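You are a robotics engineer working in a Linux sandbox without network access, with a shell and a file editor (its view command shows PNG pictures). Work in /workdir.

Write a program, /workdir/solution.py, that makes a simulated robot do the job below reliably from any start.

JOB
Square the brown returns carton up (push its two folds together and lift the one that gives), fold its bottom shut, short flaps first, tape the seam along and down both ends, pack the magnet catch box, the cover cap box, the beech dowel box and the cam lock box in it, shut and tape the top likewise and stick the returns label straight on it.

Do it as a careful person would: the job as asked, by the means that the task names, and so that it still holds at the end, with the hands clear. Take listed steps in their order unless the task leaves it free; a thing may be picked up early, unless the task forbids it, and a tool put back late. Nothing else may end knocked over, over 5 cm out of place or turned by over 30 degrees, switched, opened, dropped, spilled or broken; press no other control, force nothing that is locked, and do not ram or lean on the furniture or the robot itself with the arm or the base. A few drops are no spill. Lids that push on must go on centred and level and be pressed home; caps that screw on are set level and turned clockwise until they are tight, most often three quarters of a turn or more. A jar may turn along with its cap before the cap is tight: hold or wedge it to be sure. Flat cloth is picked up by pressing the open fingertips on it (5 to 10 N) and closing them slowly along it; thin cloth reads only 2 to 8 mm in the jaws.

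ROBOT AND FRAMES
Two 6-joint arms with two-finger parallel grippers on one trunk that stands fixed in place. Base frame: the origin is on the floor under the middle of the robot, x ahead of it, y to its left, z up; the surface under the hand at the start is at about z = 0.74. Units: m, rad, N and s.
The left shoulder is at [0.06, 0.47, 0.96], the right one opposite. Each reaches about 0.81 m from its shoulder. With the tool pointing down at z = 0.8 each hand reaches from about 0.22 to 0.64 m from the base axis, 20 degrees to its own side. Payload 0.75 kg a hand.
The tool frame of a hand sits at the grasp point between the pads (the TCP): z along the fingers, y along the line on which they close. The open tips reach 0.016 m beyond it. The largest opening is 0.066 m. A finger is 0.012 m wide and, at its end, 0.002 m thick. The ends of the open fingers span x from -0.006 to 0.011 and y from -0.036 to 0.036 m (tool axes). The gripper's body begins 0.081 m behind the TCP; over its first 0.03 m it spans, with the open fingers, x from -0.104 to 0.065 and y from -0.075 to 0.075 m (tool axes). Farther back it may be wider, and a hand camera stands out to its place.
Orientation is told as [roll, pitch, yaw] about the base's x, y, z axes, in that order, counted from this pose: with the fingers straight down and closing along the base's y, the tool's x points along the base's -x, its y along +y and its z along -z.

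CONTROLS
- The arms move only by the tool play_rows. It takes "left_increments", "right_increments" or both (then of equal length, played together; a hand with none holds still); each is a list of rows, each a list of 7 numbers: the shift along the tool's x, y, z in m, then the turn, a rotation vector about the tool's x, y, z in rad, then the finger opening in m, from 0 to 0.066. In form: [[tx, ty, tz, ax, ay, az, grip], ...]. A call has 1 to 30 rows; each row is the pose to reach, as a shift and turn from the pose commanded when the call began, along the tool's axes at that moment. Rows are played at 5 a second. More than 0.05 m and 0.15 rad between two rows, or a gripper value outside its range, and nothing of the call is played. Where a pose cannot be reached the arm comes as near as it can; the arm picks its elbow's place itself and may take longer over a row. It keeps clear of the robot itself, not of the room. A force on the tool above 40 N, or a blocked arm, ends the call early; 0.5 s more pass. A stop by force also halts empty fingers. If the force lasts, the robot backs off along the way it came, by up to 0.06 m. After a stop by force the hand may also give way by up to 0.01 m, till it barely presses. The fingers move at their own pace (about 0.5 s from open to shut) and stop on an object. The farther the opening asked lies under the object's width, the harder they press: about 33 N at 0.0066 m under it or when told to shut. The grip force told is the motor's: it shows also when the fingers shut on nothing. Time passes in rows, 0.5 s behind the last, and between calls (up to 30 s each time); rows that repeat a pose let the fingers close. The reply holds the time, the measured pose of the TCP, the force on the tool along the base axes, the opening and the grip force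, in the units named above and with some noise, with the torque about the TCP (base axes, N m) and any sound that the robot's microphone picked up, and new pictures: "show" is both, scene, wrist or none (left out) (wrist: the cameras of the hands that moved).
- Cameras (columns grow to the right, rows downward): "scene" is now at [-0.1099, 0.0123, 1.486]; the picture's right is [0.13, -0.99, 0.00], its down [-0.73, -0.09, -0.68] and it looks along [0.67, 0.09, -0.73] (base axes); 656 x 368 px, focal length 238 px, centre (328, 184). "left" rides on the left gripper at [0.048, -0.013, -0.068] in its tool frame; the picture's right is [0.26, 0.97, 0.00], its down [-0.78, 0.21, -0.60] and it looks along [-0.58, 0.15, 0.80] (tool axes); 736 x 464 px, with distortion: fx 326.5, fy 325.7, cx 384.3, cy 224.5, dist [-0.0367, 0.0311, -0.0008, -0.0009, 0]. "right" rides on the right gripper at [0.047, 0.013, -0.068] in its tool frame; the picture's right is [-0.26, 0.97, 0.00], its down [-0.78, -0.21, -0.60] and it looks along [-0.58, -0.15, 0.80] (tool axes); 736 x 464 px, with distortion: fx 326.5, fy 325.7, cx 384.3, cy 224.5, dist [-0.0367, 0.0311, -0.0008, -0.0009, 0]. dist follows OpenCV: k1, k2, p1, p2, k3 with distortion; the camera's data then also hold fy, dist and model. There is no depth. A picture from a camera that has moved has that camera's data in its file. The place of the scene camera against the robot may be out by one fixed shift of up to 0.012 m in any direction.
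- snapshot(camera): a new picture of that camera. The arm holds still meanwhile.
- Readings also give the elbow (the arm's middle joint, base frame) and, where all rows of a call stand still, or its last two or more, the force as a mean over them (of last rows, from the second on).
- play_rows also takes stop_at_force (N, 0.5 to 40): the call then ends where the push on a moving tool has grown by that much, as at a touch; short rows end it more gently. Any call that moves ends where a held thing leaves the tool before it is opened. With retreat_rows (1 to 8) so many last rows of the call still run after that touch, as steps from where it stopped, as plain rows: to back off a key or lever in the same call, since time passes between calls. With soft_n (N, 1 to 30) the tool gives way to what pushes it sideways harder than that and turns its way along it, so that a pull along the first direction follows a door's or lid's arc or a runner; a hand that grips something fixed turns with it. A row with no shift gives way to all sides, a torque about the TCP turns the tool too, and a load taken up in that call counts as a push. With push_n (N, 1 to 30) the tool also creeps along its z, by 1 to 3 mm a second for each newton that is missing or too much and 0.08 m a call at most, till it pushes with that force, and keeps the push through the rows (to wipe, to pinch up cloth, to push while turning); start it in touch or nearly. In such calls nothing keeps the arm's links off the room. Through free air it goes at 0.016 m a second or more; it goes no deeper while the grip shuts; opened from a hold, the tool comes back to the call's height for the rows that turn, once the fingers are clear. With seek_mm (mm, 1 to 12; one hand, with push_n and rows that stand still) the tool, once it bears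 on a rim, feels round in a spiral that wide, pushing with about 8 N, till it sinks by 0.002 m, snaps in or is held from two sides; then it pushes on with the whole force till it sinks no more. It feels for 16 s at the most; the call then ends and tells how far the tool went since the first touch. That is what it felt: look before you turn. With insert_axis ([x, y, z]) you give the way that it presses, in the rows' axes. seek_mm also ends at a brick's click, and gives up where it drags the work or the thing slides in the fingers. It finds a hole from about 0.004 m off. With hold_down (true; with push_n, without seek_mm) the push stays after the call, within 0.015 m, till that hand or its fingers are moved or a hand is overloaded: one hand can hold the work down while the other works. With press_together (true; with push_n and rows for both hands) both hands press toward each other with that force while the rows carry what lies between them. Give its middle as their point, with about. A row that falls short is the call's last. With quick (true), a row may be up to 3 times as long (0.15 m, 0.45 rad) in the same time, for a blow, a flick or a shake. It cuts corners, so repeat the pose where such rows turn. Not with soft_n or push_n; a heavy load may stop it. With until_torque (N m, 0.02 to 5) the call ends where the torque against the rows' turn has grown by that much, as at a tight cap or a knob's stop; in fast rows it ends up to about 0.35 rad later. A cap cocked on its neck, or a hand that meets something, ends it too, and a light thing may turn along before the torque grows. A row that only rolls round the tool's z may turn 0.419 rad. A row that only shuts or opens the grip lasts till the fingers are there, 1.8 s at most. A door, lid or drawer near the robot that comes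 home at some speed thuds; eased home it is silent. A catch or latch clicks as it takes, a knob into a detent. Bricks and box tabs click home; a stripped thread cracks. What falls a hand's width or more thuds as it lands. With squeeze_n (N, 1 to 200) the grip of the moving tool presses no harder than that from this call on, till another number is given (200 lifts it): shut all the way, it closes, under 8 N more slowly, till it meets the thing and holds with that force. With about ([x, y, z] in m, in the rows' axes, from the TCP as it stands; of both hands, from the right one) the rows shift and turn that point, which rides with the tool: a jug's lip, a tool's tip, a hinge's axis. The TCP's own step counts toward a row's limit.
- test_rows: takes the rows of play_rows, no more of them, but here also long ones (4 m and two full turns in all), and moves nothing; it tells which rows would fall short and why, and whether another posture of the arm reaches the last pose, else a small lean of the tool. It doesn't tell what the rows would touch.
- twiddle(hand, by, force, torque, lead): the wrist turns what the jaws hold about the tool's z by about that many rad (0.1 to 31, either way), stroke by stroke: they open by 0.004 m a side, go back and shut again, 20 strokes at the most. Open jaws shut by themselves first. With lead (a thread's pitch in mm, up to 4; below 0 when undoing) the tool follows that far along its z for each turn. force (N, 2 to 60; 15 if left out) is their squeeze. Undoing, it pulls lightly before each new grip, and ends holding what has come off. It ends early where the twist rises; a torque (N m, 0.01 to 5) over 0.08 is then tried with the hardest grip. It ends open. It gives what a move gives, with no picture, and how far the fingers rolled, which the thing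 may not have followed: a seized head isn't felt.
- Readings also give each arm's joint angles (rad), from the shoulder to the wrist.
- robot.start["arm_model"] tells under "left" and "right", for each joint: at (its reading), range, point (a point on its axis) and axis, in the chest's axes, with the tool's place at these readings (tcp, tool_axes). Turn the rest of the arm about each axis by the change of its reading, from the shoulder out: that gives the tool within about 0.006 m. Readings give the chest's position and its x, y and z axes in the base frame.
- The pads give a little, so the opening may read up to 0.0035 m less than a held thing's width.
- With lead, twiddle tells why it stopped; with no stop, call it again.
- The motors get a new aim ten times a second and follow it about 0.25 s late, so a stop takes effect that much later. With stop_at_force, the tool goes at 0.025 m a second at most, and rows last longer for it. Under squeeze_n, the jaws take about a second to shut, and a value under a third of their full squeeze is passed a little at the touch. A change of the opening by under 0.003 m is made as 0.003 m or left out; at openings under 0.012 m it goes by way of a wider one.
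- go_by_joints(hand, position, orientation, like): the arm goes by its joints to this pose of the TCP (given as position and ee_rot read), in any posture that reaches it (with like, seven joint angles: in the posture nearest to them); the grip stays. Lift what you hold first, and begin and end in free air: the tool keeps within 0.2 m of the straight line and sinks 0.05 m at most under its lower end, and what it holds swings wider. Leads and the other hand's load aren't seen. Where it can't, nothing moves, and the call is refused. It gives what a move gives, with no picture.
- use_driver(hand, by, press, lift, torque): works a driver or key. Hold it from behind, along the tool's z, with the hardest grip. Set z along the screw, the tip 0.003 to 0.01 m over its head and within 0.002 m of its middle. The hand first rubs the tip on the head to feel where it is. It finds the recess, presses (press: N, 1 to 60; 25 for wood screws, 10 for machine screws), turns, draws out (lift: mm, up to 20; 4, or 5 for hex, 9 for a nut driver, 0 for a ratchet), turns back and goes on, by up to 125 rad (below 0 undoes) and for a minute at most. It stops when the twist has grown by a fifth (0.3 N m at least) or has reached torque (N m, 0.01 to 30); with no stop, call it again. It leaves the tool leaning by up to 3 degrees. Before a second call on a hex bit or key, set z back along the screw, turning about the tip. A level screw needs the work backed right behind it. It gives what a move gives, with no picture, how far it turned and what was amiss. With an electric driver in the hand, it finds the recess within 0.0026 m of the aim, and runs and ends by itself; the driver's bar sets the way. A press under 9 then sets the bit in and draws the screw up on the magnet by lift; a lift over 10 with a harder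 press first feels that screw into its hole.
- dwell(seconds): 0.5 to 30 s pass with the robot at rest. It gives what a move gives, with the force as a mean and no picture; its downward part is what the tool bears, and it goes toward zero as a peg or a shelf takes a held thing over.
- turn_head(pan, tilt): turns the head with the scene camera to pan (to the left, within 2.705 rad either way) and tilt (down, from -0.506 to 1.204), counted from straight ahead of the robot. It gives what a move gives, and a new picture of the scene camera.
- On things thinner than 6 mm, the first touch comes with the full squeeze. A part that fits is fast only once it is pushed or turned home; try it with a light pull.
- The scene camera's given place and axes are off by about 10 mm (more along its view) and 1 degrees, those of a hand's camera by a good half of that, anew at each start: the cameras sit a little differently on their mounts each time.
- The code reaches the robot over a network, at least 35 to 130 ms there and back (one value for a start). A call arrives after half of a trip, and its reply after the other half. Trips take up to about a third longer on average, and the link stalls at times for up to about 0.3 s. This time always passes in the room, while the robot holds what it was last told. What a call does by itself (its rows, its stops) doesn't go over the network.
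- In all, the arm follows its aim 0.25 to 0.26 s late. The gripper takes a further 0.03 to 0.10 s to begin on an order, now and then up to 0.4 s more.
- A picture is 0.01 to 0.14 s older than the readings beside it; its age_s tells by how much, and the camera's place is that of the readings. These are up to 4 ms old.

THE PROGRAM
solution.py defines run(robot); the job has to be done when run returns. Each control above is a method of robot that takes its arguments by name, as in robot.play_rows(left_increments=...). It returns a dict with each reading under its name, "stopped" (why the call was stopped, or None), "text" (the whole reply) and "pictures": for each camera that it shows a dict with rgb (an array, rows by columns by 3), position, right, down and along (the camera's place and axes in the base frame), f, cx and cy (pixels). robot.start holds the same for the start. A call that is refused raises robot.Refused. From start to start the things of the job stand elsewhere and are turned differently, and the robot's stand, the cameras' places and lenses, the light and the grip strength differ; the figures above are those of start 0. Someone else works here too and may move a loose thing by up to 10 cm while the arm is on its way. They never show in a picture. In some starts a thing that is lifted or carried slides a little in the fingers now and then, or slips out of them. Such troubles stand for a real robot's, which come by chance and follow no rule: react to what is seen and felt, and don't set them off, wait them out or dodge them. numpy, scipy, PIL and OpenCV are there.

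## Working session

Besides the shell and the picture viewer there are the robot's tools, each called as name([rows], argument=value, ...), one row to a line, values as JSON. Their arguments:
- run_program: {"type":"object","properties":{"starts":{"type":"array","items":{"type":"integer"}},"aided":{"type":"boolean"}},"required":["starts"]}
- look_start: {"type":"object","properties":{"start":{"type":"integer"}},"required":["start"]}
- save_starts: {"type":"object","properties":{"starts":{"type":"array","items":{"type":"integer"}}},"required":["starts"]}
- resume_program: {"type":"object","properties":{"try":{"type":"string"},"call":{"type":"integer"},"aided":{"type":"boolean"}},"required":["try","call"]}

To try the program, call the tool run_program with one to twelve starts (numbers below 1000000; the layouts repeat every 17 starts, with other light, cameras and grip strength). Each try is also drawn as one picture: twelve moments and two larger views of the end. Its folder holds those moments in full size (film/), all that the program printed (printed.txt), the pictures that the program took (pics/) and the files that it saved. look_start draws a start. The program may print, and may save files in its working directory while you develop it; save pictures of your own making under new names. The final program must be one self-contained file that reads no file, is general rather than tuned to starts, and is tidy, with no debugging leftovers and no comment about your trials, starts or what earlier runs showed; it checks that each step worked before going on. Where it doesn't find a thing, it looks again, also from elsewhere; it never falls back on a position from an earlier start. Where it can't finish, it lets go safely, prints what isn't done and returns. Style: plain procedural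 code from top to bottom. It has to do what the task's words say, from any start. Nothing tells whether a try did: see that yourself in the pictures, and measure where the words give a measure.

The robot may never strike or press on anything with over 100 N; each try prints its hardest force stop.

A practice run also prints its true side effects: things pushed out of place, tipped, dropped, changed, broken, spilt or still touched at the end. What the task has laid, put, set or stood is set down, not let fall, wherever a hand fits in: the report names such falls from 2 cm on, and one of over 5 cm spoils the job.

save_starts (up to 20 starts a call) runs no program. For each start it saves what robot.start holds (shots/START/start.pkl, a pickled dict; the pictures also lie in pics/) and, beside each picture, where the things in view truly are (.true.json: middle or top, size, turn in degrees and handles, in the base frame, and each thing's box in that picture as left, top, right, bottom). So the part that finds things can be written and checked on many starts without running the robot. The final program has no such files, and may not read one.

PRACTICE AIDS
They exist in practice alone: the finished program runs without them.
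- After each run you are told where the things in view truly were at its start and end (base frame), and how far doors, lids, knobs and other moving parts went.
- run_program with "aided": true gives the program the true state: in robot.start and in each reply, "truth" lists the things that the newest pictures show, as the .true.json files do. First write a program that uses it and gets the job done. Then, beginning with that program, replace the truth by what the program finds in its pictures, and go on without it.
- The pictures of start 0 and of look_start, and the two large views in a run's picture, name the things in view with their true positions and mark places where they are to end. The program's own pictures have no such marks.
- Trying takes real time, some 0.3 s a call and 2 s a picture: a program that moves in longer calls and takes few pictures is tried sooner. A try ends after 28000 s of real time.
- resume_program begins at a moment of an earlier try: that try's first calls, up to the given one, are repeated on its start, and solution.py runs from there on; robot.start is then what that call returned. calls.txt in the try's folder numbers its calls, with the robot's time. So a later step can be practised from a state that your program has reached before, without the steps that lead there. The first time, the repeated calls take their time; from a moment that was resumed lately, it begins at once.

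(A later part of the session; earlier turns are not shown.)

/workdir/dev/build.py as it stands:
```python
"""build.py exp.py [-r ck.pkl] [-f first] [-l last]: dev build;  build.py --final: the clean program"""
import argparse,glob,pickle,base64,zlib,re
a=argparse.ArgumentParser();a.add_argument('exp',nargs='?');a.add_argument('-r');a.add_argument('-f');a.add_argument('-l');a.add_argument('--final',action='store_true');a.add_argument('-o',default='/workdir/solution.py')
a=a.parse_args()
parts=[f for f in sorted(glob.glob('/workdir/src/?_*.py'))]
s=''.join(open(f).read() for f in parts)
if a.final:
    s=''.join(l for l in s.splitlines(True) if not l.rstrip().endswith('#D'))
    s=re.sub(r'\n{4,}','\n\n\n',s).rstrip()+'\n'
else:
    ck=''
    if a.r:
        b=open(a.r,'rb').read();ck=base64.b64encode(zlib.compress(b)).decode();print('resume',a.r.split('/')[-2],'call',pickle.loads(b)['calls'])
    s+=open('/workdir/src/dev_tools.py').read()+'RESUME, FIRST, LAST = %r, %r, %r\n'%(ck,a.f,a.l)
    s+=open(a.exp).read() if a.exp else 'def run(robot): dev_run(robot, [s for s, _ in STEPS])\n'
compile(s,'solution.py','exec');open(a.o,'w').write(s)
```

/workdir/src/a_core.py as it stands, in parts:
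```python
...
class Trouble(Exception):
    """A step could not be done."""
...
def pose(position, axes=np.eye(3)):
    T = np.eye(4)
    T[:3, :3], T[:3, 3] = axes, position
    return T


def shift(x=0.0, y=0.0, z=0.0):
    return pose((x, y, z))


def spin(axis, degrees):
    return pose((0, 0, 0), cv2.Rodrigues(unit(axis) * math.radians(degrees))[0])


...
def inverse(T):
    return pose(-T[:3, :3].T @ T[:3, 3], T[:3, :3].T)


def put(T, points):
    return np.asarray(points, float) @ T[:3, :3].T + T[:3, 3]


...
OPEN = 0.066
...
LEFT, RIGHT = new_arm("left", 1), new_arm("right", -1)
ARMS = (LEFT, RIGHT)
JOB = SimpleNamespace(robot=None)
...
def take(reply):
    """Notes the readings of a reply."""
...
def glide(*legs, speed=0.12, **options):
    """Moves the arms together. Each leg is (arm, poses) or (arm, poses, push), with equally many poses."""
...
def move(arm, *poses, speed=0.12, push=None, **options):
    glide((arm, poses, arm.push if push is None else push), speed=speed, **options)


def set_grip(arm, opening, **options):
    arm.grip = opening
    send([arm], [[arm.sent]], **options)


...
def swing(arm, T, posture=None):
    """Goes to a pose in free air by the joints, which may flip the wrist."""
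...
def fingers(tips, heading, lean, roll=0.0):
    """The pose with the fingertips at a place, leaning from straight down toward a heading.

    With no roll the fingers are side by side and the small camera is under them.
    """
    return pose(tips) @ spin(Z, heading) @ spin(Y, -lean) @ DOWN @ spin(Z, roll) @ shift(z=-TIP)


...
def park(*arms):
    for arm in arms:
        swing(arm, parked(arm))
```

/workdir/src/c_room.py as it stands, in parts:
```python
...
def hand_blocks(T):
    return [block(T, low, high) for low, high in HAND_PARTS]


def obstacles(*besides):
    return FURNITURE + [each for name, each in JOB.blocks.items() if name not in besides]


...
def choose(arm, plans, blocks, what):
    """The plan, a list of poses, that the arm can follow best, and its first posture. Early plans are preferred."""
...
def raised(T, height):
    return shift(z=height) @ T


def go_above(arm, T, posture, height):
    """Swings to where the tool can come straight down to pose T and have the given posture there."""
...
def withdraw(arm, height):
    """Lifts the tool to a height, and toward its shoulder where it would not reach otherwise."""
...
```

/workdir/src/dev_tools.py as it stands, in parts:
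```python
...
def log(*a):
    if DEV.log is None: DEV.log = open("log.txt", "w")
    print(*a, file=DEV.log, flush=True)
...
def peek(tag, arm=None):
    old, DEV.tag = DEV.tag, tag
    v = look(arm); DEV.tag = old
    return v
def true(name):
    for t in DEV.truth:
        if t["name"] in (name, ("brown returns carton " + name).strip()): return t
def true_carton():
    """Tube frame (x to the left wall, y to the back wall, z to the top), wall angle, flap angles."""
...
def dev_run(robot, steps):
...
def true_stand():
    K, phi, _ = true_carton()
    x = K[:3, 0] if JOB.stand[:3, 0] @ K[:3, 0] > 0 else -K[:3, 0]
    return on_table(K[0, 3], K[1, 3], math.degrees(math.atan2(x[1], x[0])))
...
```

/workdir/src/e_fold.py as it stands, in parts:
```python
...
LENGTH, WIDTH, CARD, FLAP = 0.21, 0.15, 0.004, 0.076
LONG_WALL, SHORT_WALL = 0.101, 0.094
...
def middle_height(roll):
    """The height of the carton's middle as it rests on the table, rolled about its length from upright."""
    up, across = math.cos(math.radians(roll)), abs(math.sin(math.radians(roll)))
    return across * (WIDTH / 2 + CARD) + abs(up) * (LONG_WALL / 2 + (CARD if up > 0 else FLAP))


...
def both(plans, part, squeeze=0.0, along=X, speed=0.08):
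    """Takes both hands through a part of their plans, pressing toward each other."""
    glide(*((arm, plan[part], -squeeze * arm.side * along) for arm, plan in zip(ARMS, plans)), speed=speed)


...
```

resume_program(try="033_start3", call=74, aided=true)

```text
start 3: the program ran to its end; ended at 149 s after 36 calls; force stops 0; side effects: none; picture: runs/036_start3/film.png
truly, at the start (base frame, m): brown returns carton middle [0.41, 0.005, 0.742], turned -90.0 degrees; magnet catch box middle [0.447, 0.315, 0.767], turned 159.0 degrees; brown returns carton inside top [0.365, 0.005, 0.818], turned -90.0 degrees; cover cap box middle [0.35, 0.353, 0.767], turned 159.0 degrees; beech dowel box middle [0.412, 0.225, 0.767], turned 159.0 degrees; cam lock box middle [0.315, 0.263, 0.767], turned 159.0 degrees; returns label middle [0.514, -0.335, 0.815], turned -90.0 degrees; returns board middle [0.381, 0.289, 0.744], turned 159.0 degrees; brown returns carton back bottom flap middle [0.321, -0.145, 0.751], turned to 0.0 degrees (shut 90.0, open 0.0); brown returns carton front bottom flap middle [0.321, 0.005, 0.742], turned to 0.0 degrees (shut 90.0, open 0.0); brown returns carton back wall middle [0.41, -0.145, 0.751], turned to 178.0 degrees (shut 90.0, open 0.0); brown returns carton left bottom flap middle [0.325, 0.035, 0.748], turned to 0.0 degrees (shut 90.0, open 0.0); brown returns carton left wall middle [0.41, 0.035, 0.748], turned to 2.0 degrees (shut 90.0, open 0.0); brown returns carton back top flap middle [0.499, -0.145, 0.751], turned to 0.0 degrees (shut 90.0, open 0.0); brown returns carton front top flap middle [0.499, 0.005, 0.742], turned to 0.0 degrees (shut 90.0, open 0.0); brown returns carton left top flap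 middle [0.495, 0.035, 0.748], turned to 0.0 degrees (shut 90.0, open 0.0)
truly, at the end (base frame, m): brown returns carton middle [0.328, -0.112, 0.866], turned -44.0 degrees; magnet catch box middle [0.447, 0.315, 0.767], turned 159.0 degrees; brown returns carton inside top [0.381, -0.057, 0.911], turned -44.0 degrees; cover cap box middle [0.35, 0.353, 0.767], turned 159.0 degrees; beech dowel box middle [0.412, 0.225, 0.767], turned 159.0 degrees; cam lock box middle [0.315, 0.263, 0.767], turned 159.0 degrees; returns label middle [0.514, -0.335, 0.815], turned -90.0 degrees; brown returns carton front bottom flap middle [0.329, -0.112, 0.955], turned to 1.1 degrees (shut 90.0, open 0.0); red tape gun middle [0.439, -0.47, 0.769], turned 0.0 degrees; returns board middle [0.381, 0.289, 0.744], turned 159.0 degrees; brown returns carton right bottom flap middle [0.46, -0.132, 0.951], turned to 0.1 degrees (shut 90.0, open 0.0); brown returns carton right wall middle [0.461, -0.132, 0.866], turned to 88.0 degrees (shut 90.0, open 0.0); label feeder middle [0.54, -0.335, 0.777], turned -90.0 degrees; brown returns carton left bottom flap middle [0.306, 0.016, 0.951], turned to 0.0 degrees (shut 90.0, open 0.0); brown returns carton front top flap middle [0.329, -0.112, 0.778], turned to 1.1 degrees (shut 90.0, open 0.0)
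truly, parts that move: brown returns carton back bottom flap turns from 90 (shut) to 0 (open) degrees: 0 at the start, 0 to 0 on the way, 0 at the end; brown returns carton front bottom flap turns from 90 (shut) to 0 (open) degrees: 0 at the start, 0 to 1.1 on the way, 1.1 at the end; brown returns carton back wall turns from 90 (shut) to 0 (open) degrees: 178 at the start, 89.9 to 178 on the way, 92 at the end; brown returns carton left bottom flap turns from 90 (shut) to 0 (open) degrees: 0 at the start, 0 to 0 on the way, 0 at the end; brown returns carton left wall turns from 90 (shut) to 0 (open) degrees: 2 at the start, 2 to 90.2 on the way, 88 at the end; brown returns carton back top flap turns from 90 (shut) to 0 (open) degrees: 0 at the start, 0 to 0.1 on the way, 0 at the end; brown returns carton front top flap turns from 90 (shut) to 0 (open) degrees: 0 at the start, 0 to 1.1 on the way, 1.1 at the end; brown returns carton left top flap turns from 90 (shut) to 0 (open) degrees: 0 at the start, 0 to 0 on the way, 0 at the end
```

```bash
cd /workdir && dev/lg 036 stand_up 125 | grep -v "^    [0-9]"; python3 dev/mont.py runs/036_start3/v*_{clasp,turned,swivelled}.pkl -c 3 -s 1.5 -k 170 20 490 250
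```

```text
== stand_up call 74 t=0 real 0
  v001s_s t=0 K[0.383 -0.063 0.818] x[-0.15 0.99 0.00] z[0.99 0.15 0.00] phi=88.5 
   choose left turn the carton 0.58
   choose right turn the carton 0.2
  v002s_clasp t=112 K[0.384 -0.064 0.819] x[-0.15 0.99 -0.00] z[0.99 0.15 -0.00] phi=90.2 
  v003s_turned t=118 K[0.382 -0.060 0.877] x[-0.18 0.98 0.01] z[0.14 0.04 -0.99] phi=88.9 
  v004s_stood t=124 K[0.387 -0.059 0.866] x[-0.20 0.98 -0.00] z[-0.00 -0.00 -1.00] phi=88.1 
== swivel call 91 t=124 real 33
  v005s_s t=124 K[0.387 -0.059 0.866] x[-0.20 0.98 -0.00] z[-0.00 -0.00 -1.00] phi=88.1 
   choose left turn the carton 1.0
   choose right turn the carton 0.94
  v006s_clasp t=135 K[0.387 -0.060 0.866] x[-0.22 0.97 0.00] z[0.00 0.00 -1.00] phi=88.1 
  v007s_turned t=137 K[0.384 -0.059 0.866] x[-0.67 0.74 -0.00] z[0.00 -0.00 -1.00] phi=88.0 
  v008s_swivelled t=149 K[0.383 -0.058 0.866] x[-0.72 0.69 -0.00] z[-0.00 -0.00 -1.00] phi=88.0 
== end call 110 t=149 real 62
```

```bash
cd /workdir && cat >> src/e_fold.py <<'E'


def rim():
    """The frame amid the hinges of the long flaps that are uppermost."""
    return JOB.stand @ shift(z=middle_height(JOB.roll) + LONG_WALL / 2)


def hinge(arm, long):
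    """The frame of the hinge on the arm's side, with x outward and z up."""
    if long:
        return rim() @ spin(Z, -90 * arm.side) @ shift(x=(WIDTH + CARD) / 2)
    return rim() @ spin(Z, 90 - 90 * arm.side) @ shift((LENGTH + CARD) / 2, 0, (SHORT_WALL - LONG_WALL) / 2)


def on_flap(frame, angle, radius, lean, roll, gap=0.0):
    """The fingertips on the outer face of a flap folded in by an angle."""
    return frame @ fingers(put(spin(Y, -angle), (CARD + gap, 0, radius)), 180, lean, roll)
E
cat > dev/y4.py <<'E'
def pair(long, angles, radius, leans, rolls, grip):
    plans = []
    for arm in ARMS:
        H = hinge(arm, long)
        options = [[on_flap(H, 0, radius, lean, roll, 0.02)] + [on_flap(H, a, radius, lean, roll) for a in angles] for lean in leans for roll in rolls]
        plan, posture = choose(arm, options, obstacles(), "fold"); plans.append(plan)
        set_grip(arm, grip); go_above(arm, plan[0], posture, rim()[2, 3] + 0.1)
    both(plans, slice(0, 1)); both(plans, slice(1, 2), speed=0.03)
    return plans
def short_flaps():
    peek("s"); JOB.stand = true_stand()
    A = list(range(0, 136, 15))
    plans = pair(False, A, 0.045, (20, 25), (90, -90), 0.0)
    for k in (2, 4, 6, 8, 9): 
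        both(plans, slice(k - (k < 9), k + 1) if k > 2 else slice(2, 3), speed=0.04); peek("a%d" % A[k - 1])
    both(plans, slice(10, 11), speed=0.04); peek("a135"); take(JOB.robot.dwell(seconds=5)); peek("dw")
    glide(*((arm, plan[9:6:-1]) for arm, plan in zip(ARMS, plans)), speed=0.04); peek("b90")
    glide(*((arm, [raised(arm.goal, 0.03)]) for arm in ARMS), speed=0.04); peek("up")
    for arm in ARMS: withdraw(arm, 1.03)
    peek("free"); take(JOB.robot.dwell(seconds=10)); peek("free10")
def long_flaps():
    peek("s"); JOB.stand = true_stand()
    A = list(range(0, 121, 15))
    plans = pair(True, A, 0.04, (35, 45), (180, 0, 90, -90), 0.0)
    for k in range(2, 10): both(plans, slice(k, k + 1), speed=0.04); peek("a%d" % A[k - 1])
    take(JOB.robot.dwell(seconds=5)); peek("dw")
    glide(*((arm, plan[8:3:-1]) for arm, plan in zip(ARMS, plans)), speed=0.04); peek("b45")
    for arm in ARMS: withdraw(arm, 1.03)
    park(LEFT, RIGHT); peek("free")
def run(robot): dev_run(robot, [calibrate, short_flaps, long_flaps])
E
python3 dev/build.py dev/y4.py -r runs/036_start3/ck_end.pkl -f short_flaps
```

```text
resume 036_start3 call 110
```

resume_program(try="036_start3", call=110, aided=true)

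```text
start 3: the program ran to its end; ended at 188 s after 31 calls; force stops 0; side effects: none; picture: runs/037_start3/film.png
truly, at the start (base frame, m): brown returns carton middle [0.41, 0.005, 0.742], turned -90.0 degrees; magnet catch box middle [0.447, 0.315, 0.767], turned 159.0 degrees; brown returns carton inside top [0.365, 0.005, 0.818], turned -90.0 degrees; cover cap box middle [0.35, 0.353, 0.767], turned 159.0 degrees; beech dowel box middle [0.412, 0.225, 0.767], turned 159.0 degrees; cam lock box middle [0.315, 0.263, 0.767], turned 159.0 degrees; returns label middle [0.514, -0.335, 0.815], turned -90.0 degrees; returns board middle [0.381, 0.289, 0.744], turned 159.0 degrees; brown returns carton back bottom flap middle [0.321, -0.145, 0.751], turned to 0.0 degrees (shut 90.0, open 0.0); brown returns carton front bottom flap middle [0.321, 0.005, 0.742], turned to 0.0 degrees (shut 90.0, open 0.0); brown returns carton back wall middle [0.41, -0.145, 0.751], turned to 178.0 degrees (shut 90.0, open 0.0); brown returns carton left bottom flap middle [0.325, 0.035, 0.748], turned to 0.0 degrees (shut 90.0, open 0.0); brown returns carton left wall middle [0.41, 0.035, 0.748], turned to 2.0 degrees (shut 90.0, open 0.0); brown returns carton back top flap middle [0.499, -0.145, 0.751], turned to 0.0 degrees (shut 90.0, open 0.0); brown returns carton front top flap middle [0.499, 0.005, 0.742], turned to 0.0 degrees (shut 90.0, open 0.0); brown returns carton left top flap middle [0.495, 0.035, 0.748], turned to 0.0 degrees (shut 90.0, open 0.0)
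truly, at the end (base frame, m): brown returns carton middle [0.331, -0.113, 0.866], turned -44.0 degrees; magnet catch box middle [0.447, 0.315, 0.767], turned 159.0 degrees; brown returns carton inside top [0.384, -0.057, 0.911], turned -44.0 degrees; cover cap box middle [0.35, 0.353, 0.767], turned 159.0 degrees; beech dowel box middle [0.412, 0.225, 0.767], turned 159.0 degrees; cam lock box middle [0.315, 0.263, 0.767], turned 159.0 degrees; returns label middle [0.514, -0.335, 0.815], turned -90.0 degrees; brown returns carton right bottom flap middle [0.438, -0.107, 0.922], turned to 77.1 degrees (shut 90.0, open 0.0); brown returns carton left bottom flap middle [0.334, -0.012, 0.925], turned to 72.3 degrees (shut 90.0, open 0.0); brown returns carton back bottom flap middle [0.442, -0.006, 0.955], turned to -0.7 degrees (shut 90.0, open 0.0); brown returns carton front bottom flap middle [0.331, -0.113, 0.955], turned to -0.1 degrees (shut 90.0, open 0.0); brown returns carton right wall middle [0.464, -0.133, 0.866], turned to 87.7 degrees (shut 90.0, open 0.0); brown returns carton left wall middle [0.309, 0.015, 0.866], turned to 87.7 degrees (shut 90.0, open 0.0); brown returns carton back wall middle [0.441, -0.006, 0.866], turned to 92.3 degrees (shut 90.0, open 0.0); brown returns carton right top flap middle [0.463, -0.133, 0.782], turned to 0.0 degrees (shut 90.0, open 0.0); brown returns carton left top flap middle [0.309, 0.015, 0.782], turned to 0.0 degrees (shut 90.0, open 0.0)
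truly, parts that move: brown returns carton back bottom flap turns from 90 (shut) to 0 (open) degrees: 0 at the start, -0.7 to 0 on the way, -0.7 at the end; brown returns carton front bottom flap turns from 90 (shut) to 0 (open) degrees: 0 at the start, -0.1 to 1.1 on the way, -0.1 at the end; brown returns carton back wall turns from 90 (shut) to 0 (open) degrees: 178 at the start, 89.9 to 178 on the way, 92.3 at the end; brown returns carton left bottom flap turns from 90 (shut) to 0 (open) degrees: 0 at the start, 0 to 122.8 on the way, 72.3 at the end; brown returns carton left wall turns from 90 (shut) to 0 (open) degrees: 2 at the start, 2 to 90.2 on the way, 87.7 at the end; brown returns carton back top flap turns from 90 (shut) to 0 (open) degrees: 0 at the start, 0 to 1 on the way, 1 at the end; brown returns carton front top flap turns from 90 (shut) to 0 (open) degrees: 0 at the start, 0 to 1.1 on the way, 1.1 at the end; brown returns carton left top flap turns from 90 (shut) to 0 (open) degrees: 0 at the start, 0 to 0 on the way, 0 at the end
Traceback (most recent call last):
  File "solution.py", line 917, in dev_run
    s()
    ~^^
  File "solution.py", line 967, in long_flaps
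    plans = pair(True, A, 0.04, (35, 45), (180, 0, 90, -90), 0.0)
  File "solution.py", line 949, in pair
    plan, posture = choose(arm, options, obstacles(), "fold"); plans.append(plan)
                    ~~~~~~^^^^^^^^^^^^^^^^^^^^^^^^^^^^^^^^^^^
  File "solution.py", line 650, in choose
    raise Trouble(f"the {arm.name} arm finds no way to {what}")
<run_path>.Trouble: the left arm finds no way to fold
```

```bash
cd /workdir && dev/lg 037 short 150 | grep -v "^    [0-9]"
```

```text
== short_flaps call 110 t=0 real 0
  v001s_s t=0 K[0.384 -0.057 0.866] x[-0.72 0.69 -0.00] z[-0.00 -0.00 -1.00] phi=88.1 
   choose left fold 1.0
   choose right fold 1.0
  v002s_a15 t=160 K[0.386 -0.060 0.867] x[-0.72 0.69 -0.00] z[0.00 0.00 -1.00] phi=87.5 lb=8 rb=7
  v003s_a45 t=161 K[0.386 -0.061 0.866] x[-0.73 0.69 0.00] z[0.00 0.00 -1.00] phi=87.2 lb=35 rb=29
  v004s_a75 t=163 K[0.386 -0.061 0.866] x[-0.73 0.69 0.00] z[-0.00 -0.00 -1.00] phi=87.2 lb=65 rb=65
  v005s_a105 t=164 K[0.386 -0.060 0.866] x[-0.73 0.69 0.00] z[-0.00 -0.00 -1.00] phi=87.5 lb=93 rb=101
  v006s_a120 t=165 K[0.386 -0.060 0.866] x[-0.73 0.69 0.00] z[-0.00 -0.00 -1.00] phi=87.4 lb=108 rb=115
  v007s_a135 t=167 K[0.386 -0.059 0.866] x[-0.72 0.69 0.00] z[0.00 0.00 -1.00] phi=87.4 lb=122 rb=130
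  v008s_dw t=172 K[0.386 -0.059 0.866] x[-0.72 0.69 0.00] z[0.00 0.00 -1.00] phi=87.5 lb=123 rb=131
  v009s_b90 t=174 K[0.386 -0.059 0.866] x[-0.72 0.69 0.00] z[-0.00 0.00 -1.00] phi=87.7 lb=87 rb=89
  v010s_up t=176 K[0.386 -0.059 0.866] x[-0.72 0.69 0.00] z[-0.00 0.00 -1.00] phi=87.7 lb=72 rb=77
  v011s_free t=178 K[0.386 -0.059 0.866] x[-0.72 0.69 0.00] z[-0.00 0.00 -1.00] phi=87.7 lb=72 rb=77
  v012s_free10 t=188 K[0.386 -0.059 0.866] x[-0.72 0.69 0.00] z[-0.00 0.00 -1.00] phi=87.7 lb=72 rb=77
== long_flaps call 140 t=188 real 51
  v013s_s t=188 K[0.386 -0.059 0.866] x[-0.72 0.69 0.00] z[-0.00 0.00 -1.00] phi=87.7 lb=72 rb=77
   choose left fold 0.0
Traceback (most recent call last):
  File "solution.py", line 917, in dev_run
    s()
    ~^^
  File "solution.py", line 967, in long_flaps
    plans = pair(True, A, 0.04, (35, 45), (180, 0, 90, -90), 0.0)
  File "solution.py", line 949, in pair
    plan, posture = choose(arm, options, obstacles(), "fold"); plans.append(plan)
                    ~~~~~~^^^^^^^^^^^^^^^^^^^^^^^^^^^^^^^^^^^
  File "solution.py", line 650, in choose
    raise Trouble(f"the {arm.name} arm finds no way to {what}")
<run_path>.Trouble: the left arm finds no way to fold
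```

```bash
cd /workdir && python3 - <<'E'
s=open('src/e_fold.py').read()
s=s.replace("def on_flap(frame, angle, radius, lean, roll, gap=0.0):","def on_flap(frame, angle, radius, skew, lean, roll, gap=0.0):").replace("(CARD + gap, 0, radius)), 180, lean, roll)","(CARD + gap, 0, radius)), 180 + skew, lean, roll)")
open('src/e_fold.py','w').write(s)
E
cat > dev/y4.py <<'E'
def pair(long, angles, radius, stances, grip):
    plans = []
    for arm in ARMS:
        H = hinge(arm, long)
        options = [[on_flap(H, 0, radius, *s, 0.02)] + [on_flap(H, a, radius, *s) for a in angles] for s in stances]
        others = hand_blocks(plans[0][-1]) + hand_blocks(plans[0][-3]) if plans else []
        plan, posture = choose(arm, options, obstacles() + others, "fold"); plans.append(plan); log(stances[[o is plan for o in options].index(True)])
        set_grip(arm, grip); go_above(arm, plan[0], posture, rim()[2, 3] + 0.1)
    both(plans, slice(0, 1)); both(plans, slice(1, 2), speed=0.03)
    return plans
def long_flaps():
    peek("s"); JOB.stand = true_stand()
    A = list(range(0, 121, 15))
    plans = pair(True, A, 0.04, [(skew, lean, roll) for lean in (40, 50) for skew in (0, 30, -30, 45, -45) for roll in (180, 90, -90)], 0.0)
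    for k in range(2, 10): both(plans, slice(k, k + 1), speed=0.04); peek("a%d" % A[k - 1])
    take(JOB.robot.dwell(seconds=5)); peek("dw")
    glide(*((arm, plan[8:3:-1]) for arm, plan in zip(ARMS, plans)), speed=0.04); peek("b45")
    for arm in ARMS: withdraw(arm, 1.03)
    park(LEFT, RIGHT); peek("free")
def hold():
    peek("s"); JOB.stand = true_stand(); R = rim()
    opts = [[R @ fingers((0.085, 0, z), h, lean, roll) for z in (0.07, 0.004)] for h, lean, roll in [(180, l, r) for l in (7, 15, 25) for r in (180, 0)]]
    plan, q = choose(LEFT, opts, obstacles(), "hold")
    set_grip(LEFT, OPEN); swing(LEFT, plan[0], q); move(LEFT, plan[1], speed=0.04); peek("down")
    move(LEFT, *[plan[1]] * 3, push=-6 * Z); peek("held")
def gun_true():
    t = true("red tape gun")
    return pose(t["centre"]) @ spin(Z, t["yaw"]) @ shift(0.0343 + 0.1074, 0.008 - 0.0624)
def take_gun():
    peek("gun"); G = gun_true()
    JOB.hold = fingers((-0.075 - 0.1074, 0.0369, -0.008), 0, 10)
    T = G @ JOB.hold
    set_grip(RIGHT, 0.05); swing(RIGHT, T @ shift(z=-0.06)); move(RIGHT, T, speed=0.06)
    set_grip(RIGHT, 0.0)
    JOB.hold = inverse(G) @ RIGHT.pose; JOB.hold[1, 3] = 0.0369
    RIGHT.load = (0.24, put(inverse(JOB.hold), (-0.1, 0.05, 0)))
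    move(RIGHT, shift(z=0.25) @ T, speed=0.1); peek("up", RIGHT); peek("up")
def run(robot): dev_run(robot, [calibrate, long_flaps, hold, take_gun])
E
python3 dev/build.py dev/y4.py -r runs/037_start3/ck_long_flaps.pkl
```

```text
resume 037_start3 call 140
```

resume_program(try="037_start3", call=140, aided=true)

```text
start 3: the program ran to its end; ended at 229 s after 40 calls; force stops 0; side effects: returns left bottom is still touched; picture: runs/038_start3/film.png
truly, at the start (base frame, m): brown returns carton middle [0.41, 0.005, 0.742], turned -90.0 degrees; magnet catch box middle [0.447, 0.315, 0.767], turned 159.0 degrees; brown returns carton inside top [0.365, 0.005, 0.818], turned -90.0 degrees; cover cap box middle [0.35, 0.353, 0.767], turned 159.0 degrees; beech dowel box middle [0.412, 0.225, 0.767], turned 159.0 degrees; cam lock box middle [0.315, 0.263, 0.767], turned 159.0 degrees; returns label middle [0.514, -0.335, 0.815], turned -90.0 degrees; returns board middle [0.381, 0.289, 0.744], turned 159.0 degrees; brown returns carton back bottom flap middle [0.321, -0.145, 0.751], turned to 0.0 degrees (shut 90.0, open 0.0); brown returns carton front bottom flap middle [0.321, 0.005, 0.742], turned to 0.0 degrees (shut 90.0, open 0.0); brown returns carton back wall middle [0.41, -0.145, 0.751], turned to 178.0 degrees (shut 90.0, open 0.0); brown returns carton left bottom flap middle [0.325, 0.035, 0.748], turned to 0.0 degrees (shut 90.0, open 0.0); brown returns carton left wall middle [0.41, 0.035, 0.748], turned to 2.0 degrees (shut 90.0, open 0.0); brown returns carton back top flap middle [0.499, -0.145, 0.751], turned to 0.0 degrees (shut 90.0, open 0.0); brown returns carton front top flap middle [0.499, 0.005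, 0.742], turned to 0.0 degrees (shut 90.0, open 0.0); brown returns carton left top flap middle [0.495, 0.035, 0.748], turned to 0.0 degrees (shut 90.0, open 0.0)
truly, at the end (base frame, m): brown returns carton middle [0.338, -0.066, 0.868], turned -46.0 degrees; magnet catch box middle [0.447, 0.315, 0.767], turned 159.0 degrees; cover cap box middle [0.35, 0.353, 0.767], turned 159.0 degrees; beech dowel box middle [0.412, 0.225, 0.767], turned 159.0 degrees; cam lock box middle [0.315, 0.263, 0.767], turned 159.0 degrees; returns label middle [0.514, -0.335, 0.815], turned -90.0 degrees; brown returns carton left bottom flap middle [0.345, 0.036, 0.906], turned to 101.7 degrees (shut 90.0, open 0.0); brown returns carton left wall middle [0.32, 0.063, 0.866], turned to 88.4 degrees (shut 90.0, open 0.0); brown returns carton back bottom flap middle [0.45, 0.039, 0.956], turned to 1.0 degrees (shut 90.0, open 0.0); brown returns carton front bottom flap middle [0.338, -0.064, 0.957], turned to 1.0 degrees (shut 90.0, open 0.0); brown returns carton back wall middle [0.451, 0.039, 0.867], turned to 91.6 degrees (shut 90.0, open 0.0); brown returns carton left top flap middle [0.321, 0.062, 0.781], turned to 0.2 degrees (shut 90.0, open 0.0); brown returns carton right bottom flap middle [0.444, -0.062, 0.924], turned to 76.2 degrees (shut 90.0, open 0.0); brown returns carton back top flap middle [0.448, 0.034, 0.779], turned to 7.8 degrees (shut 90.0, open 0.0); brown returns carton front top flap middle [0.339, -0.067, 0.779], turned to 0.3 degrees (shut 90.0, open 0.0); brown returns carton right wall middle [0.469, -0.09, 0.869], turned to 88.4 degrees (shut 90.0, open 0.0)
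truly, parts that move: brown returns carton back bottom flap turns from 90 (shut) to 0 (open) degrees: 0 at the start, -0.7 to 11.3 on the way, 1 at the end; brown returns carton front bottom flap turns from 90 (shut) to 0 (open) degrees: 0 at the start, -0.1 to 9.9 on the way, 1 at the end; brown returns carton back wall turns from 90 (shut) to 0 (open) degrees: 178 at the start, 90 to 178 on the way, 91.6 at the end; brown returns carton left bottom flap turns from 90 (shut) to 0 (open) degrees: 0 at the start, 0 to 122.8 on the way, 101.7 at the end; brown returns carton left wall turns from 90 (shut) to 0 (open) degrees: 2 at the start, 2 to 90 on the way, 88.4 at the end; brown returns carton back top flap turns from 90 (shut) to 0 (open) degrees: 0 at the start, 0 to 19 on the way, 7.8 at the end; brown returns carton front top flap turns from 90 (shut) to 0 (open) degrees: 0 at the start, -11.1 to 1.1 on the way, 0.3 at the end; brown returns carton left top flap turns from 90 (shut) to 0 (open) degrees: 0 at the start, 0 to 0.2 on the way, 0.2 at the end
Traceback (most recent call last):
  File "solution.py", line 917, in dev_run
    s()
    ~^^
  File "solution.py", line 973, in take_gun
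    peek("gun"); G = gun_true()
                     ~~~~~~~~^^
  File "solution.py", line 971, in gun_true
    return pose(t["centre"]) @ spin(Z, t["yaw"]) @ shift(0.0343 + 0.1074, 0.008 - 0.0624)
                ~^^^^^^^^^^
TypeError: 'NoneType' object is not subscriptable
```

```bash
cd /workdir && dev/lg 038 long 150 | grep -v "^    [0-9]"
```

```text
== long_flaps call 140 t=0 real 0
  v001s_s t=0 K[0.386 -0.059 0.866] x[-0.72 0.69 0.00] z[-0.00 0.00 -1.00] phi=87.7 lb=72 rb=77
   choose left fold 1.0
(30, 40, 180)
   choose right fold 1.0
(30, 40, 180)
  v002s_a15 t=199 K[0.393 -0.054 0.866] x[-0.68 0.73 0.00] z[0.00 0.00 -1.00] phi=89.7 bb=8 fb=8 lb=72 rb=77
  v003s_a30 t=200 K[0.397 -0.049 0.866] x[-0.65 0.76 0.00] z[-0.00 0.00 -1.00] phi=89.9 bb=9 bt=3 fb=9 lb=72 rb=77
  v004s_a45 t=201 K[0.402 -0.045 0.866] x[-0.64 0.77 -0.00] z[-0.00 -0.00 -1.00] phi=90.0 bb=9 bt=6 fb=10 ft=-4 lb=73 rb=77
  v005s_a60 t=202 K[0.409 -0.039 0.865] x[-0.63 0.78 -0.00] z[-0.00 -0.00 -1.00] phi=90.0 bb=9 bt=12 fb=10 ft=-10 lb=73 rb=77
  v006s_a75 t=203 K[0.413 -0.036 0.865] x[-0.63 0.78 -0.00] z[-0.01 -0.01 -1.00] phi=89.7 bb=10 bt=15 fb=9 ft=-8 lb=73 rb=77
  v007s_a90 t=204 K[0.415 -0.033 0.864] x[-0.63 0.78 -0.00] z[-0.01 -0.01 -1.00] phi=89.6 bb=11 bt=18 fb=8 ft=-10 lb=73 rb=77
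  v008s_a105 t=206 K[0.417 -0.032 0.864] x[-0.63 0.78 0.00] z[-0.01 -0.01 -1.00] phi=89.6 bb=11 bt=19 fb=8 ft=-11 lb=73 rb=77
  v009s_a120 t=206 K[0.417 -0.032 0.864] x[-0.63 0.78 -0.00] z[-0.02 -0.01 -1.00] phi=89.5 bb=11 bt=19 fb=3 ft=-10 lb=73 rb=77
  v010s_dw t=212 K[0.417 -0.032 0.864] x[-0.63 0.78 -0.00] z[-0.01 -0.01 -1.00] phi=89.5 bb=11 bt=19 fb=3 ft=-10 lb=74 rb=77
  v011s_b45 t=215 K[0.402 -0.044 0.882] x[-0.71 0.71 -0.00] z[-0.05 -0.05 -1.00] phi=89.5 bb=11 bt=8 fb=2 lb=74 rb=77
    !! None heard: thud
  v012s_free t=222 K[0.396 -0.015 0.866] x[-0.70 0.72 -0.00] z[0.00 0.00 -1.00] phi=88.4 lb=72 rb=76
== hold call 172 t=222 real 58
  v013s_s t=222 K[0.396 -0.015 0.866] x[-0.70 0.72 -0.00] z[0.00 0.00 -1.00] phi=88.4 lb=72 rb=76
   choose left hold 1.0
  v014s_down t=228 K[0.396 -0.015 0.866] x[-0.70 0.72 -0.00] z[-0.00 -0.00 -1.00] phi=88.4 bt=8 lb=74 rb=76
  v015s_held t=229 K[0.395 -0.013 0.868] x[-0.70 0.72 -0.01] z[0.01 -0.01 -1.00] phi=88.4 bt=8 lb=102 rb=76
== take_gun call 179 t=229 real 66
  v016s_gun t=229 K[0.395 -0.013 0.868] x[-0.70 0.72 -0.01] z[0.01 -0.01 -1.00] phi=88.4 bt=8 lb=102 rb=76
Traceback (most recent call last):
  File "solution.py", line 917, in dev_run
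    s()
    ~^^
  File "solution.py", line 973, in take_gun
    peek("gun"); G = gun_true()
                     ~~~~~~~~^^
  File "solution.py", line 971, in gun_true
    return pose(t["centre"]) @ spin(Z, t["yaw"]) @ shift(0.0343 + 0.1074, 0.008 - 0.0624)
                ~^^^^^^^^^^
TypeError: 'NoneType' object is not subscriptable
```

```bash
cd /workdir && dev/lg 037 short 100 | sed -n '/^    11[7-9]/,/free /p' | sed 's/ w0.*//; s/K\[.*phi/phi/' | head -40
cat > dev/y5.py <<'E'
exec_y4 = None
def pair(long, angles, radius, stances, grip):
    plans = []
    for arm in ARMS:
        H = hinge(arm, long)
        options = [[on_flap(H, 0, radius, *s, 0.02)] + [on_flap(H, a, radius, *s) for a in angles] for s in stances]
        plan, posture = choose(arm, options, obstacles(), "fold"); plans.append(plan); log(stances[[o is plan for o in options].index(True)])
        set_grip(arm, grip); go_above(arm, plan[0], posture, rim()[2, 3] + 0.1)
    both(plans, slice(0, 1)); both(plans, slice(1, 2), speed=0.03)
    return plans
def short_flaps():
    peek("s"); JOB.stand = true_stand()
    pair(False, range(0, 136, 15), 0.045, [(0, 20, 90), (0, 20, -90)], 0.0)
    rolls = [90 if (inverse(hinge(a, False)) @ a.goal)[:3, 0] @ on_flap(np.eye(4), 0, 0, 0, 20, 90)[:3, 0] > 0 else -90 for a in ARMS]
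    def go(*A): glide(*((a, [on_flap(hinge(a, False), x, 0.045, 0, np.interp(x, (90, 135, 180), (20, 10, -5)), r) for x in A]) for a, r in zip(ARMS, rolls)), speed=0.04)
    go(*range(15, 136, 15)); peek("135"); go(120, 100, 80, 60); peek("free")
    go(80, 100, 120, 135); take(JOB.robot.dwell(seconds=25)); peek("135"); go(120, 100, 80, 65); peek("free25")
    go(80, 100, 120, 135, 150); peek("150"); go(165); peek("165"); take(JOB.robot.dwell(seconds=5)); go(150, 135, 120, 100, 80); peek("free")
    for arm in ARMS: withdraw(arm, 1.03)
    park(LEFT, RIGHT); peek("free"); take(JOB.robot.dwell(seconds=25)); peek("later")
def run(robot): dev_run(robot, [calibrate, short_flaps])
E
python3 dev/build.py dev/y5.py -r runs/036_start3/ck_end.pkl -f short_flaps
```

```text
    117 l p[0.302 0.021 0.957] e[-1.5 1.8 -1.1] r[0.2 0.3 -0.1] f[-5 9 -3]
    117 r p[0.463 -0.134 0.957] e[-0.9 0.2 -1.8] r[-0.4 -0.0 -0.2] f[15 8 1]
    118 l p[0.309 0.012 0.957] e[-2.9 0.5 -0.9] r[0.3 0.6 -0.2] f[-7 13 1]
    118 r p[0.459 -0.131 0.957] e[3.3 -5.1 -1.1] r[-0.6 0.1 -0.7] f[16 6 0]
  v002s_a15 t=160 phi=87.5 lb=8 rb=7
    120 l p[0.323 -0.002 0.950] e[-4.6 1.3 1.7] r[0.2 0.6 -0.3] f[-8 13 1]
    120 r p[0.449 -0.121 0.952] e[8.8 -9.5 3.9] r[-0.3 -0.7 -1.4] f[16 4 5]
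  v003s_a45 t=161 phi=87.2 lb=35 rb=29
    122 l p[0.335 -0.013 0.933] e[-2.7 0.0 3.8] r[-0.1 0.4 -0.2] f[-9 14 2]
    122 r p[0.436 -0.107 0.934] e[5.2 -4.9 5.0] r[0.1 -0.6 -0.9] f[14 4 5]
  v004s_a75 t=163 phi=87.2 lb=65 rb=65
    124 l p[0.339 -0.017 0.914] e[-0.4 -2.7 8.0] r[-1.0 -0.4 -0.2] f[0 -4 7]
    124 r p[0.433 -0.103 0.911] e[3.8 -2.7 5.4] r[0.6 -0.8 -0.2] f[3 -1 7]
  v005s_a105 t=164 phi=87.5 lb=93 rb=1
    126 l p[0.338 -0.014 0.902] e[1.5 -2.3 7.8] r[-0.9 -0.8 -0.2] f[2 -4 7]
    126 r p[0.434 -0.103 0.901] e[2.4 -0.5 6.7] r[0.6 -0.7 -0.4] f[2 0 8]
  v006s_a120 t=165 phi=87.4 lb=108 rb=
    128 l p[0.334 -0.010 0.893] e[2.5 -3.0 8.0] r[-0.9 -0.7 -0.6] f[7 -13 3]
    128 r p[0.436 -0.104 0.890] e[-0.8 2.8 5.4] r[0.6 -0.4 0.1] f[-3 1 5]
  v007s_a135 t=167 phi=87.4 lb=122 rb=13
  v008s_dw t=172 phi=87.5 lb=123 rb=131
    132 l p[0.339 -0.014 0.918] e[-0.2 0.4 0.3] r[0.1 0.3 0.0] f[-0 -0 -4]
    132 r p[0.427 -0.099 0.918] e[-1.7 0.7 0.6] r[-0.2 -0.1 0.0] f[1 1 -4]
  v009s_b90 t=174 phi=87.7 lb=87 rb=89
    134 l p[0.339 -0.012 0.946] e[0.0 2.5 -1.7] r[-0.0 0.2 0.1] f[-1 2 -5]
    134 r p[0.427 -0.100 0.946] e[-2.0 0.2 -1.3] r[-0.3 -0.1 0.1] f[0 0 -4]
  v010s_up t=176 phi=87.7 lb=72 rb=77
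    136 l p[0.340 -0.014 1.013] e[0.4 0.8 -2.0] r[-0.0 0.3 0.1] f[-2 1 -4]
    137 r p[0.425 -0.100 1.017] e[-3.7 0.2 2.4] r[0.2 -0.3 0.1] f[-11 -8 -5]
  v011s_free t=178 phi=87.7 lb=72 rb=77
resume 036_start3 call 110
```

resume_program(try="036_start3", call=110, aided=true)

```text
start 3: the program ran to its end; ended at 241 s after 30 calls; force stops 0; side effects: none; picture: runs/039_start3/film.png
truly, at the start (base frame, m): brown returns carton middle [0.41, 0.005, 0.742], turned -90.0 degrees; magnet catch box middle [0.447, 0.315, 0.767], turned 159.0 degrees; brown returns carton inside top [0.365, 0.005, 0.818], turned -90.0 degrees; cover cap box middle [0.35, 0.353, 0.767], turned 159.0 degrees; beech dowel box middle [0.412, 0.225, 0.767], turned 159.0 degrees; cam lock box middle [0.315, 0.263, 0.767], turned 159.0 degrees; returns label middle [0.514, -0.335, 0.815], turned -90.0 degrees; returns board middle [0.381, 0.289, 0.744], turned 159.0 degrees; brown returns carton back bottom flap middle [0.321, -0.145, 0.751], turned to 0.0 degrees (shut 90.0, open 0.0); brown returns carton front bottom flap middle [0.321, 0.005, 0.742], turned to 0.0 degrees (shut 90.0, open 0.0); brown returns carton back wall middle [0.41, -0.145, 0.751], turned to 178.0 degrees (shut 90.0, open 0.0); brown returns carton left bottom flap middle [0.325, 0.035, 0.748], turned to 0.0 degrees (shut 90.0, open 0.0); brown returns carton left wall middle [0.41, 0.035, 0.748], turned to 2.0 degrees (shut 90.0, open 0.0); brown returns carton back top flap middle [0.499, -0.145, 0.751], turned to 0.0 degrees (shut 90.0, open 0.0); brown returns carton front top flap middle [0.499, 0.005, 0.742], turned to 0.0 degrees (shut 90.0, open 0.0); brown returns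 carton left top flap middle [0.495, 0.035, 0.748], turned to 0.0 degrees (shut 90.0, open 0.0)
truly, at the end (base frame, m): brown returns carton middle [0.331, -0.113, 0.866], turned -43.0 degrees; magnet catch box middle [0.447, 0.315, 0.767], turned 159.0 degrees; brown returns carton inside top [0.383, -0.056, 0.911], turned -43.0 degrees; cover cap box middle [0.35, 0.353, 0.767], turned 159.0 degrees; beech dowel box middle [0.412, 0.225, 0.767], turned 159.0 degrees; cam lock box middle [0.315, 0.263, 0.767], turned 159.0 degrees; returns label middle [0.514, -0.335, 0.815], turned -90.0 degrees; brown returns carton front bottom flap middle [0.331, -0.112, 0.955], turned to 0.4 degrees (shut 90.0, open 0.0); red tape gun middle [0.439, -0.47, 0.769], turned 0.0 degrees; returns board middle [0.381, 0.289, 0.744], turned 159.0 degrees; brown returns carton right bottom flap middle [0.437, -0.104, 0.91], turned to 94.2 degrees (shut 90.0, open 0.0); brown returns carton right wall middle [0.464, -0.131, 0.866], turned to 88.0 degrees (shut 90.0, open 0.0); label feeder middle [0.54, -0.335, 0.777], turned -90.0 degrees; brown returns carton front top flap middle [0.331, -0.112, 0.778], turned to 0.5 degrees (shut 90.0, open 0.0); brown returns carton left bottom flap middle [0.334, -0.012, 0.911], turned to 93.1 degrees (shut 90.0, open 0.0)
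truly, parts that move: brown returns carton back bottom flap turns from 90 (shut) to 0 (open) degrees: 0 at the start, 0 to 0.2 on the way, 0.2 at the end; brown returns carton front bottom flap turns from 90 (shut) to 0 (open) degrees: 0 at the start, 0 to 1.1 on the way, 0.4 at the end; brown returns carton back wall turns from 90 (shut) to 0 (open) degrees: 178 at the start, 91.9 to 178 on the way, 92 at the end; brown returns carton left bottom flap turns from 90 (shut) to 0 (open) degrees: 0 at the start, 0 to 155.2 on the way, 93.1 at the end; brown returns carton left wall turns from 90 (shut) to 0 (open) degrees: 2 at the start, 2 to 88.1 on the way, 88 at the end; brown returns carton back top flap turns from 90 (shut) to 0 (open) degrees: 0 at the start, 0 to 1.2 on the way, 0.9 at the end; brown returns carton front top flap turns from 90 (shut) to 0 (open) degrees: 0 at the start, 0 to 1.1 on the way, 0.5 at the end; brown returns carton left top flap turns from 90 (shut) to 0 (open) degrees: 0 at the start, 0 to 0 on the way, 0 at the end
```

```bash
cd /workdir && dev/lg 039 short 150 | grep -v "^    [0-9]" | sed 's/ x\[.*phi/ phi/'
```

```text
== short_flaps call 110 t=0 real 0
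  v001s_s t=0 K[0.384 -0.057 0.866] phi=88.1 
   choose left fold 1.0
(0, 20, 90)
   choose right fold 1.0
(0, 20, 90)
  v002s_135 t=163 K[0.386 -0.059 0.866] phi=87.5 lb=124 rb=129
  v003s_free t=165 K[0.386 -0.059 0.866] phi=87.5 lb=65 rb=66
  v004s_135 t=193 K[0.386 -0.059 0.866] phi=87.4 lb=125 rb=135
  v005s_free25 t=196 K[0.386 -0.058 0.866] phi=87.4 lb=75 rb=82
  v006s_150 t=198 K[0.387 -0.059 0.866] phi=87.2 lb=142 rb=145
  v007s_165 t=200 K[0.386 -0.058 0.866] phi=87.8 lb=155 rb=156
  v008s_free t=208 K[0.385 -0.058 0.866] phi=88.0 lb=93 rb=94
  v009s_free t=215 K[0.385 -0.058 0.866] phi=88.0 lb=93 rb=94
  v010s_later t=241 K[0.385 -0.058 0.866] phi=88.0 lb=93 rb=94
== end call 140 t=241 real 119
```

```bash
cd /workdir && python3 - <<'E'
s=open('dev/y4.py').read()
s=s.replace('''    peek("s"); JOB.stand = true_stand()
    A = list(range(0, 121, 15))''','''    peek("s"); JOB.stand = true_stand(); JOB.gun = gun_true()
    A = list(range(0, 121, 15))''').replace('peek("gun"); G = gun_true()','G = JOB.gun')
s=s.replace('''    for k in range(2, 10): both(plans, slice(k, k + 1), speed=0.04); peek("a%d" % A[k - 1])
''','''    for k in range(2, 10):
        both(plans, slice(k, k + 1), speed=0.04); peek("a%d" % A[k - 1])
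        if k == 4 and max(true_carton()[2].get(f, 0) for f in ("fb", "bb")) < 15: raise Trouble("jam")
''')
open('dev/y4.py','w').write(s)
E
python3 dev/build.py dev/y4.py -r runs/039_start3/ck_end.pkl -f long_flaps
```

```text
resume 039_start3 call 140
```

resume_program(try="039_start3", call=140, aided=true)

```text
start 3: the program ran to its end; ended at 291 s after 46 calls; force stops 0; side effects: returns back bottom is still touched; returns front bottom is still touched; returns gun is still touched; picture: runs/040_start3/film.png
truly, at the start (base frame, m): brown returns carton middle [0.41, 0.005, 0.742], turned -90.0 degrees; magnet catch box middle [0.447, 0.315, 0.767], turned 159.0 degrees; brown returns carton inside top [0.365, 0.005, 0.818], turned -90.0 degrees; cover cap box middle [0.35, 0.353, 0.767], turned 159.0 degrees; beech dowel box middle [0.412, 0.225, 0.767], turned 159.0 degrees; cam lock box middle [0.315, 0.263, 0.767], turned 159.0 degrees; returns label middle [0.514, -0.335, 0.815], turned -90.0 degrees; returns board middle [0.381, 0.289, 0.744], turned 159.0 degrees; brown returns carton back bottom flap middle [0.321, -0.145, 0.751], turned to 0.0 degrees (shut 90.0, open 0.0); brown returns carton front bottom flap middle [0.321, 0.005, 0.742], turned to 0.0 degrees (shut 90.0, open 0.0); brown returns carton back wall middle [0.41, -0.145, 0.751], turned to 178.0 degrees (shut 90.0, open 0.0); brown returns carton left bottom flap middle [0.325, 0.035, 0.748], turned to 0.0 degrees (shut 90.0, open 0.0); brown returns carton left wall middle [0.41, 0.035, 0.748], turned to 2.0 degrees (shut 90.0, open 0.0); brown returns carton back top flap middle [0.499, -0.145, 0.751], turned to 0.0 degrees (shut 90.0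, open 0.0); brown returns carton front top flap middle [0.499, 0.005, 0.742], turned to 0.0 degrees (shut 90.0, open 0.0); brown returns carton left top flap middle [0.495, 0.035, 0.748], turned to 0.0 degrees (shut 90.0, open 0.0)
truly, at the end (base frame, m): brown returns carton middle [0.332, -0.104, 0.867], turned -46.0 degrees; magnet catch box middle [0.447, 0.315, 0.767], turned 159.0 degrees; cover cap box middle [0.35, 0.353, 0.767], turned 159.0 degrees; beech dowel box middle [0.412, 0.225, 0.767], turned 159.0 degrees; cam lock box middle [0.315, 0.263, 0.767], turned 159.0 degrees; returns label middle [0.514, -0.335, 0.815], turned -90.0 degrees; brown returns carton left bottom flap middle [0.339, -0.004, 0.911], turned to 93.0 degrees (shut 90.0, open 0.0); red tape gun middle [0.438, -0.473, 1.017], turned 0.0 degrees; brown returns carton left wall middle [0.314, 0.024, 0.866], turned to 88.0 degrees (shut 90.0, open 0.0); brown returns carton front bottom flap middle [0.359, -0.077, 0.918], turned to 90.4 degrees (shut 90.0, open 0.0); brown returns carton back bottom flap middle [0.418, -0.027, 0.918], turned to 90.5 degrees (shut 90.0, open 0.0); brown returns carton back wall middle [0.445, -0.001, 0.867], turned to 92.0 degrees (shut 90.0, open 0.0); brown returns carton left top flap middle [0.314, 0.024, 0.781], turned to 0.0 degrees (shut 90.0, open 0.0); brown returns carton front top flap middle [0.333, -0.104, 0.778], turned to 1.4 degrees (shut 90.0, open 0.0); brown returns carton back top flap middle [0.445, -0.001, 0.778], turned to 0.8 degrees (shut 90.0, open 0.0); brown returns carton right wall middle [0.463, -0.129, 0.868], turned to 88.0 degrees (shut 90.0, open 0.0)
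truly, parts that move: brown returns carton back bottom flap turns from 90 (shut) to 0 (open) degrees: 0 at the start, 0 to 90.5 on the way, 90.5 at the end; brown returns carton front bottom flap turns from 90 (shut) to 0 (open) degrees: 0 at the start, 0 to 90.4 on the way, 90.4 at the end; brown returns carton back wall turns from 90 (shut) to 0 (open) degrees: 178 at the start, 91.9 to 178 on the way, 92 at the end; brown returns carton left bottom flap turns from 90 (shut) to 0 (open) degrees: 0 at the start, 0 to 155.2 on the way, 93 at the end; brown returns carton left wall turns from 90 (shut) to 0 (open) degrees: 2 at the start, 2 to 88.1 on the way, 88 at the end; brown returns carton back top flap turns from 90 (shut) to 0 (open) degrees: 0 at the start, -0.9 to 1.3 on the way, 0.8 at the end; brown returns carton front top flap turns from 90 (shut) to 0 (open) degrees: 0 at the start, 0 to 2.2 on the way, 1.4 at the end; brown returns carton left top flap turns from 90 (shut) to 0 (open) degrees: 0 at the start, 0 to 0 on the way, 0 at the end
```

```bash
cd /workdir && dev/lg 040 long 150 | grep -v "^    [0-9]" | sed 's/ z\[.*phi/ phi/'; python3 dev/mont.py runs/040_start3/v*s_{a90,free,held,up}.pkl -c 2 -s 2 -k 170 20 490 250
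```

```text
== long_flaps call 140 t=0 real 0
  v001s_s t=0 K[0.385 -0.058 0.866] x[-0.73 0.68 0.00] phi=88.0 lb=93 rb=94
   choose left fold 1.0
(30, 40, 180)
   choose right fold 1.0
(30, 40, 180)
  v002s_a15 t=251 K[0.390 -0.053 0.866] x[-0.71 0.70 0.00] phi=87.4 bb=8 fb=9 lb=93 rb=94
  v003s_a30 t=252 K[0.392 -0.052 0.866] x[-0.70 0.72 0.00] phi=87.4 bb=13 fb=19 lb=93 rb=94
  v004s_a45 t=253 K[0.392 -0.052 0.866] x[-0.70 0.71 -0.00] phi=87.4 bb=29 fb=34 lb=93 rb=94
  v005s_a60 t=254 K[0.392 -0.052 0.866] x[-0.70 0.72 -0.00] phi=87.4 bb=37 fb=45 lb=93 rb=94
  v006s_a75 t=256 K[0.392 -0.052 0.866] x[-0.70 0.72 -0.00] phi=87.4 bb=50 fb=63 lb=93 rb=94
  v007s_a90 t=257 K[0.390 -0.054 0.866] x[-0.70 0.72 0.00] phi=87.4 bb=67 fb=82 ft=2 lb=93 rb=94
  v008s_a105 t=258 K[0.391 -0.053 0.866] x[-0.70 0.72 -0.00] phi=87.4 bb=86 fb=90 lb=93
  v009s_a120 t=259 K[0.393 -0.051 0.866] x[-0.70 0.72 -0.00] phi=87.4 bb=90 fb=90 lb=93
  v010s_dw t=264 K[0.393 -0.051 0.866] x[-0.70 0.72 0.00] phi=87.4 bb=90 fb=90 lb=93
  v011s_b45 t=267 K[0.389 -0.054 0.866] x[-0.70 0.71 -0.00] phi=88.0 bb=52 fb=52 ft=2 lb=93 rb=94
  v012s_free t=274 K[0.389 -0.054 0.866] x[-0.70 0.71 0.00] phi=88.0 bb=52 fb=52 ft=2 rb=94
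== hold call 172 t=274 real 50
  v013s_s t=274 K[0.389 -0.054 0.866] x[-0.70 0.71 0.00] phi=88.0 bb=52 fb=52 ft=2 rb=94
   choose left hold 1.0
  v014s_down t=280 K[0.389 -0.053 0.866] x[-0.70 0.71 -0.00] phi=88.0 bb=79 fb=79 ft=2 lb=93
  v015s_held t=281 K[0.389 -0.053 0.867] x[-0.70 0.71 -0.01] phi=88.0 bb=90 fb=90 ft=2 lb=93
== take_gun call 179 t=281 real 59
  v016r_up t=291 
  v017s_up t=291 K[0.389 -0.052 0.867] x[-0.70 0.71 -0.01] phi=88.0 bb=90 fb=90 lb=93
== end call 186 t=291 real 76
```

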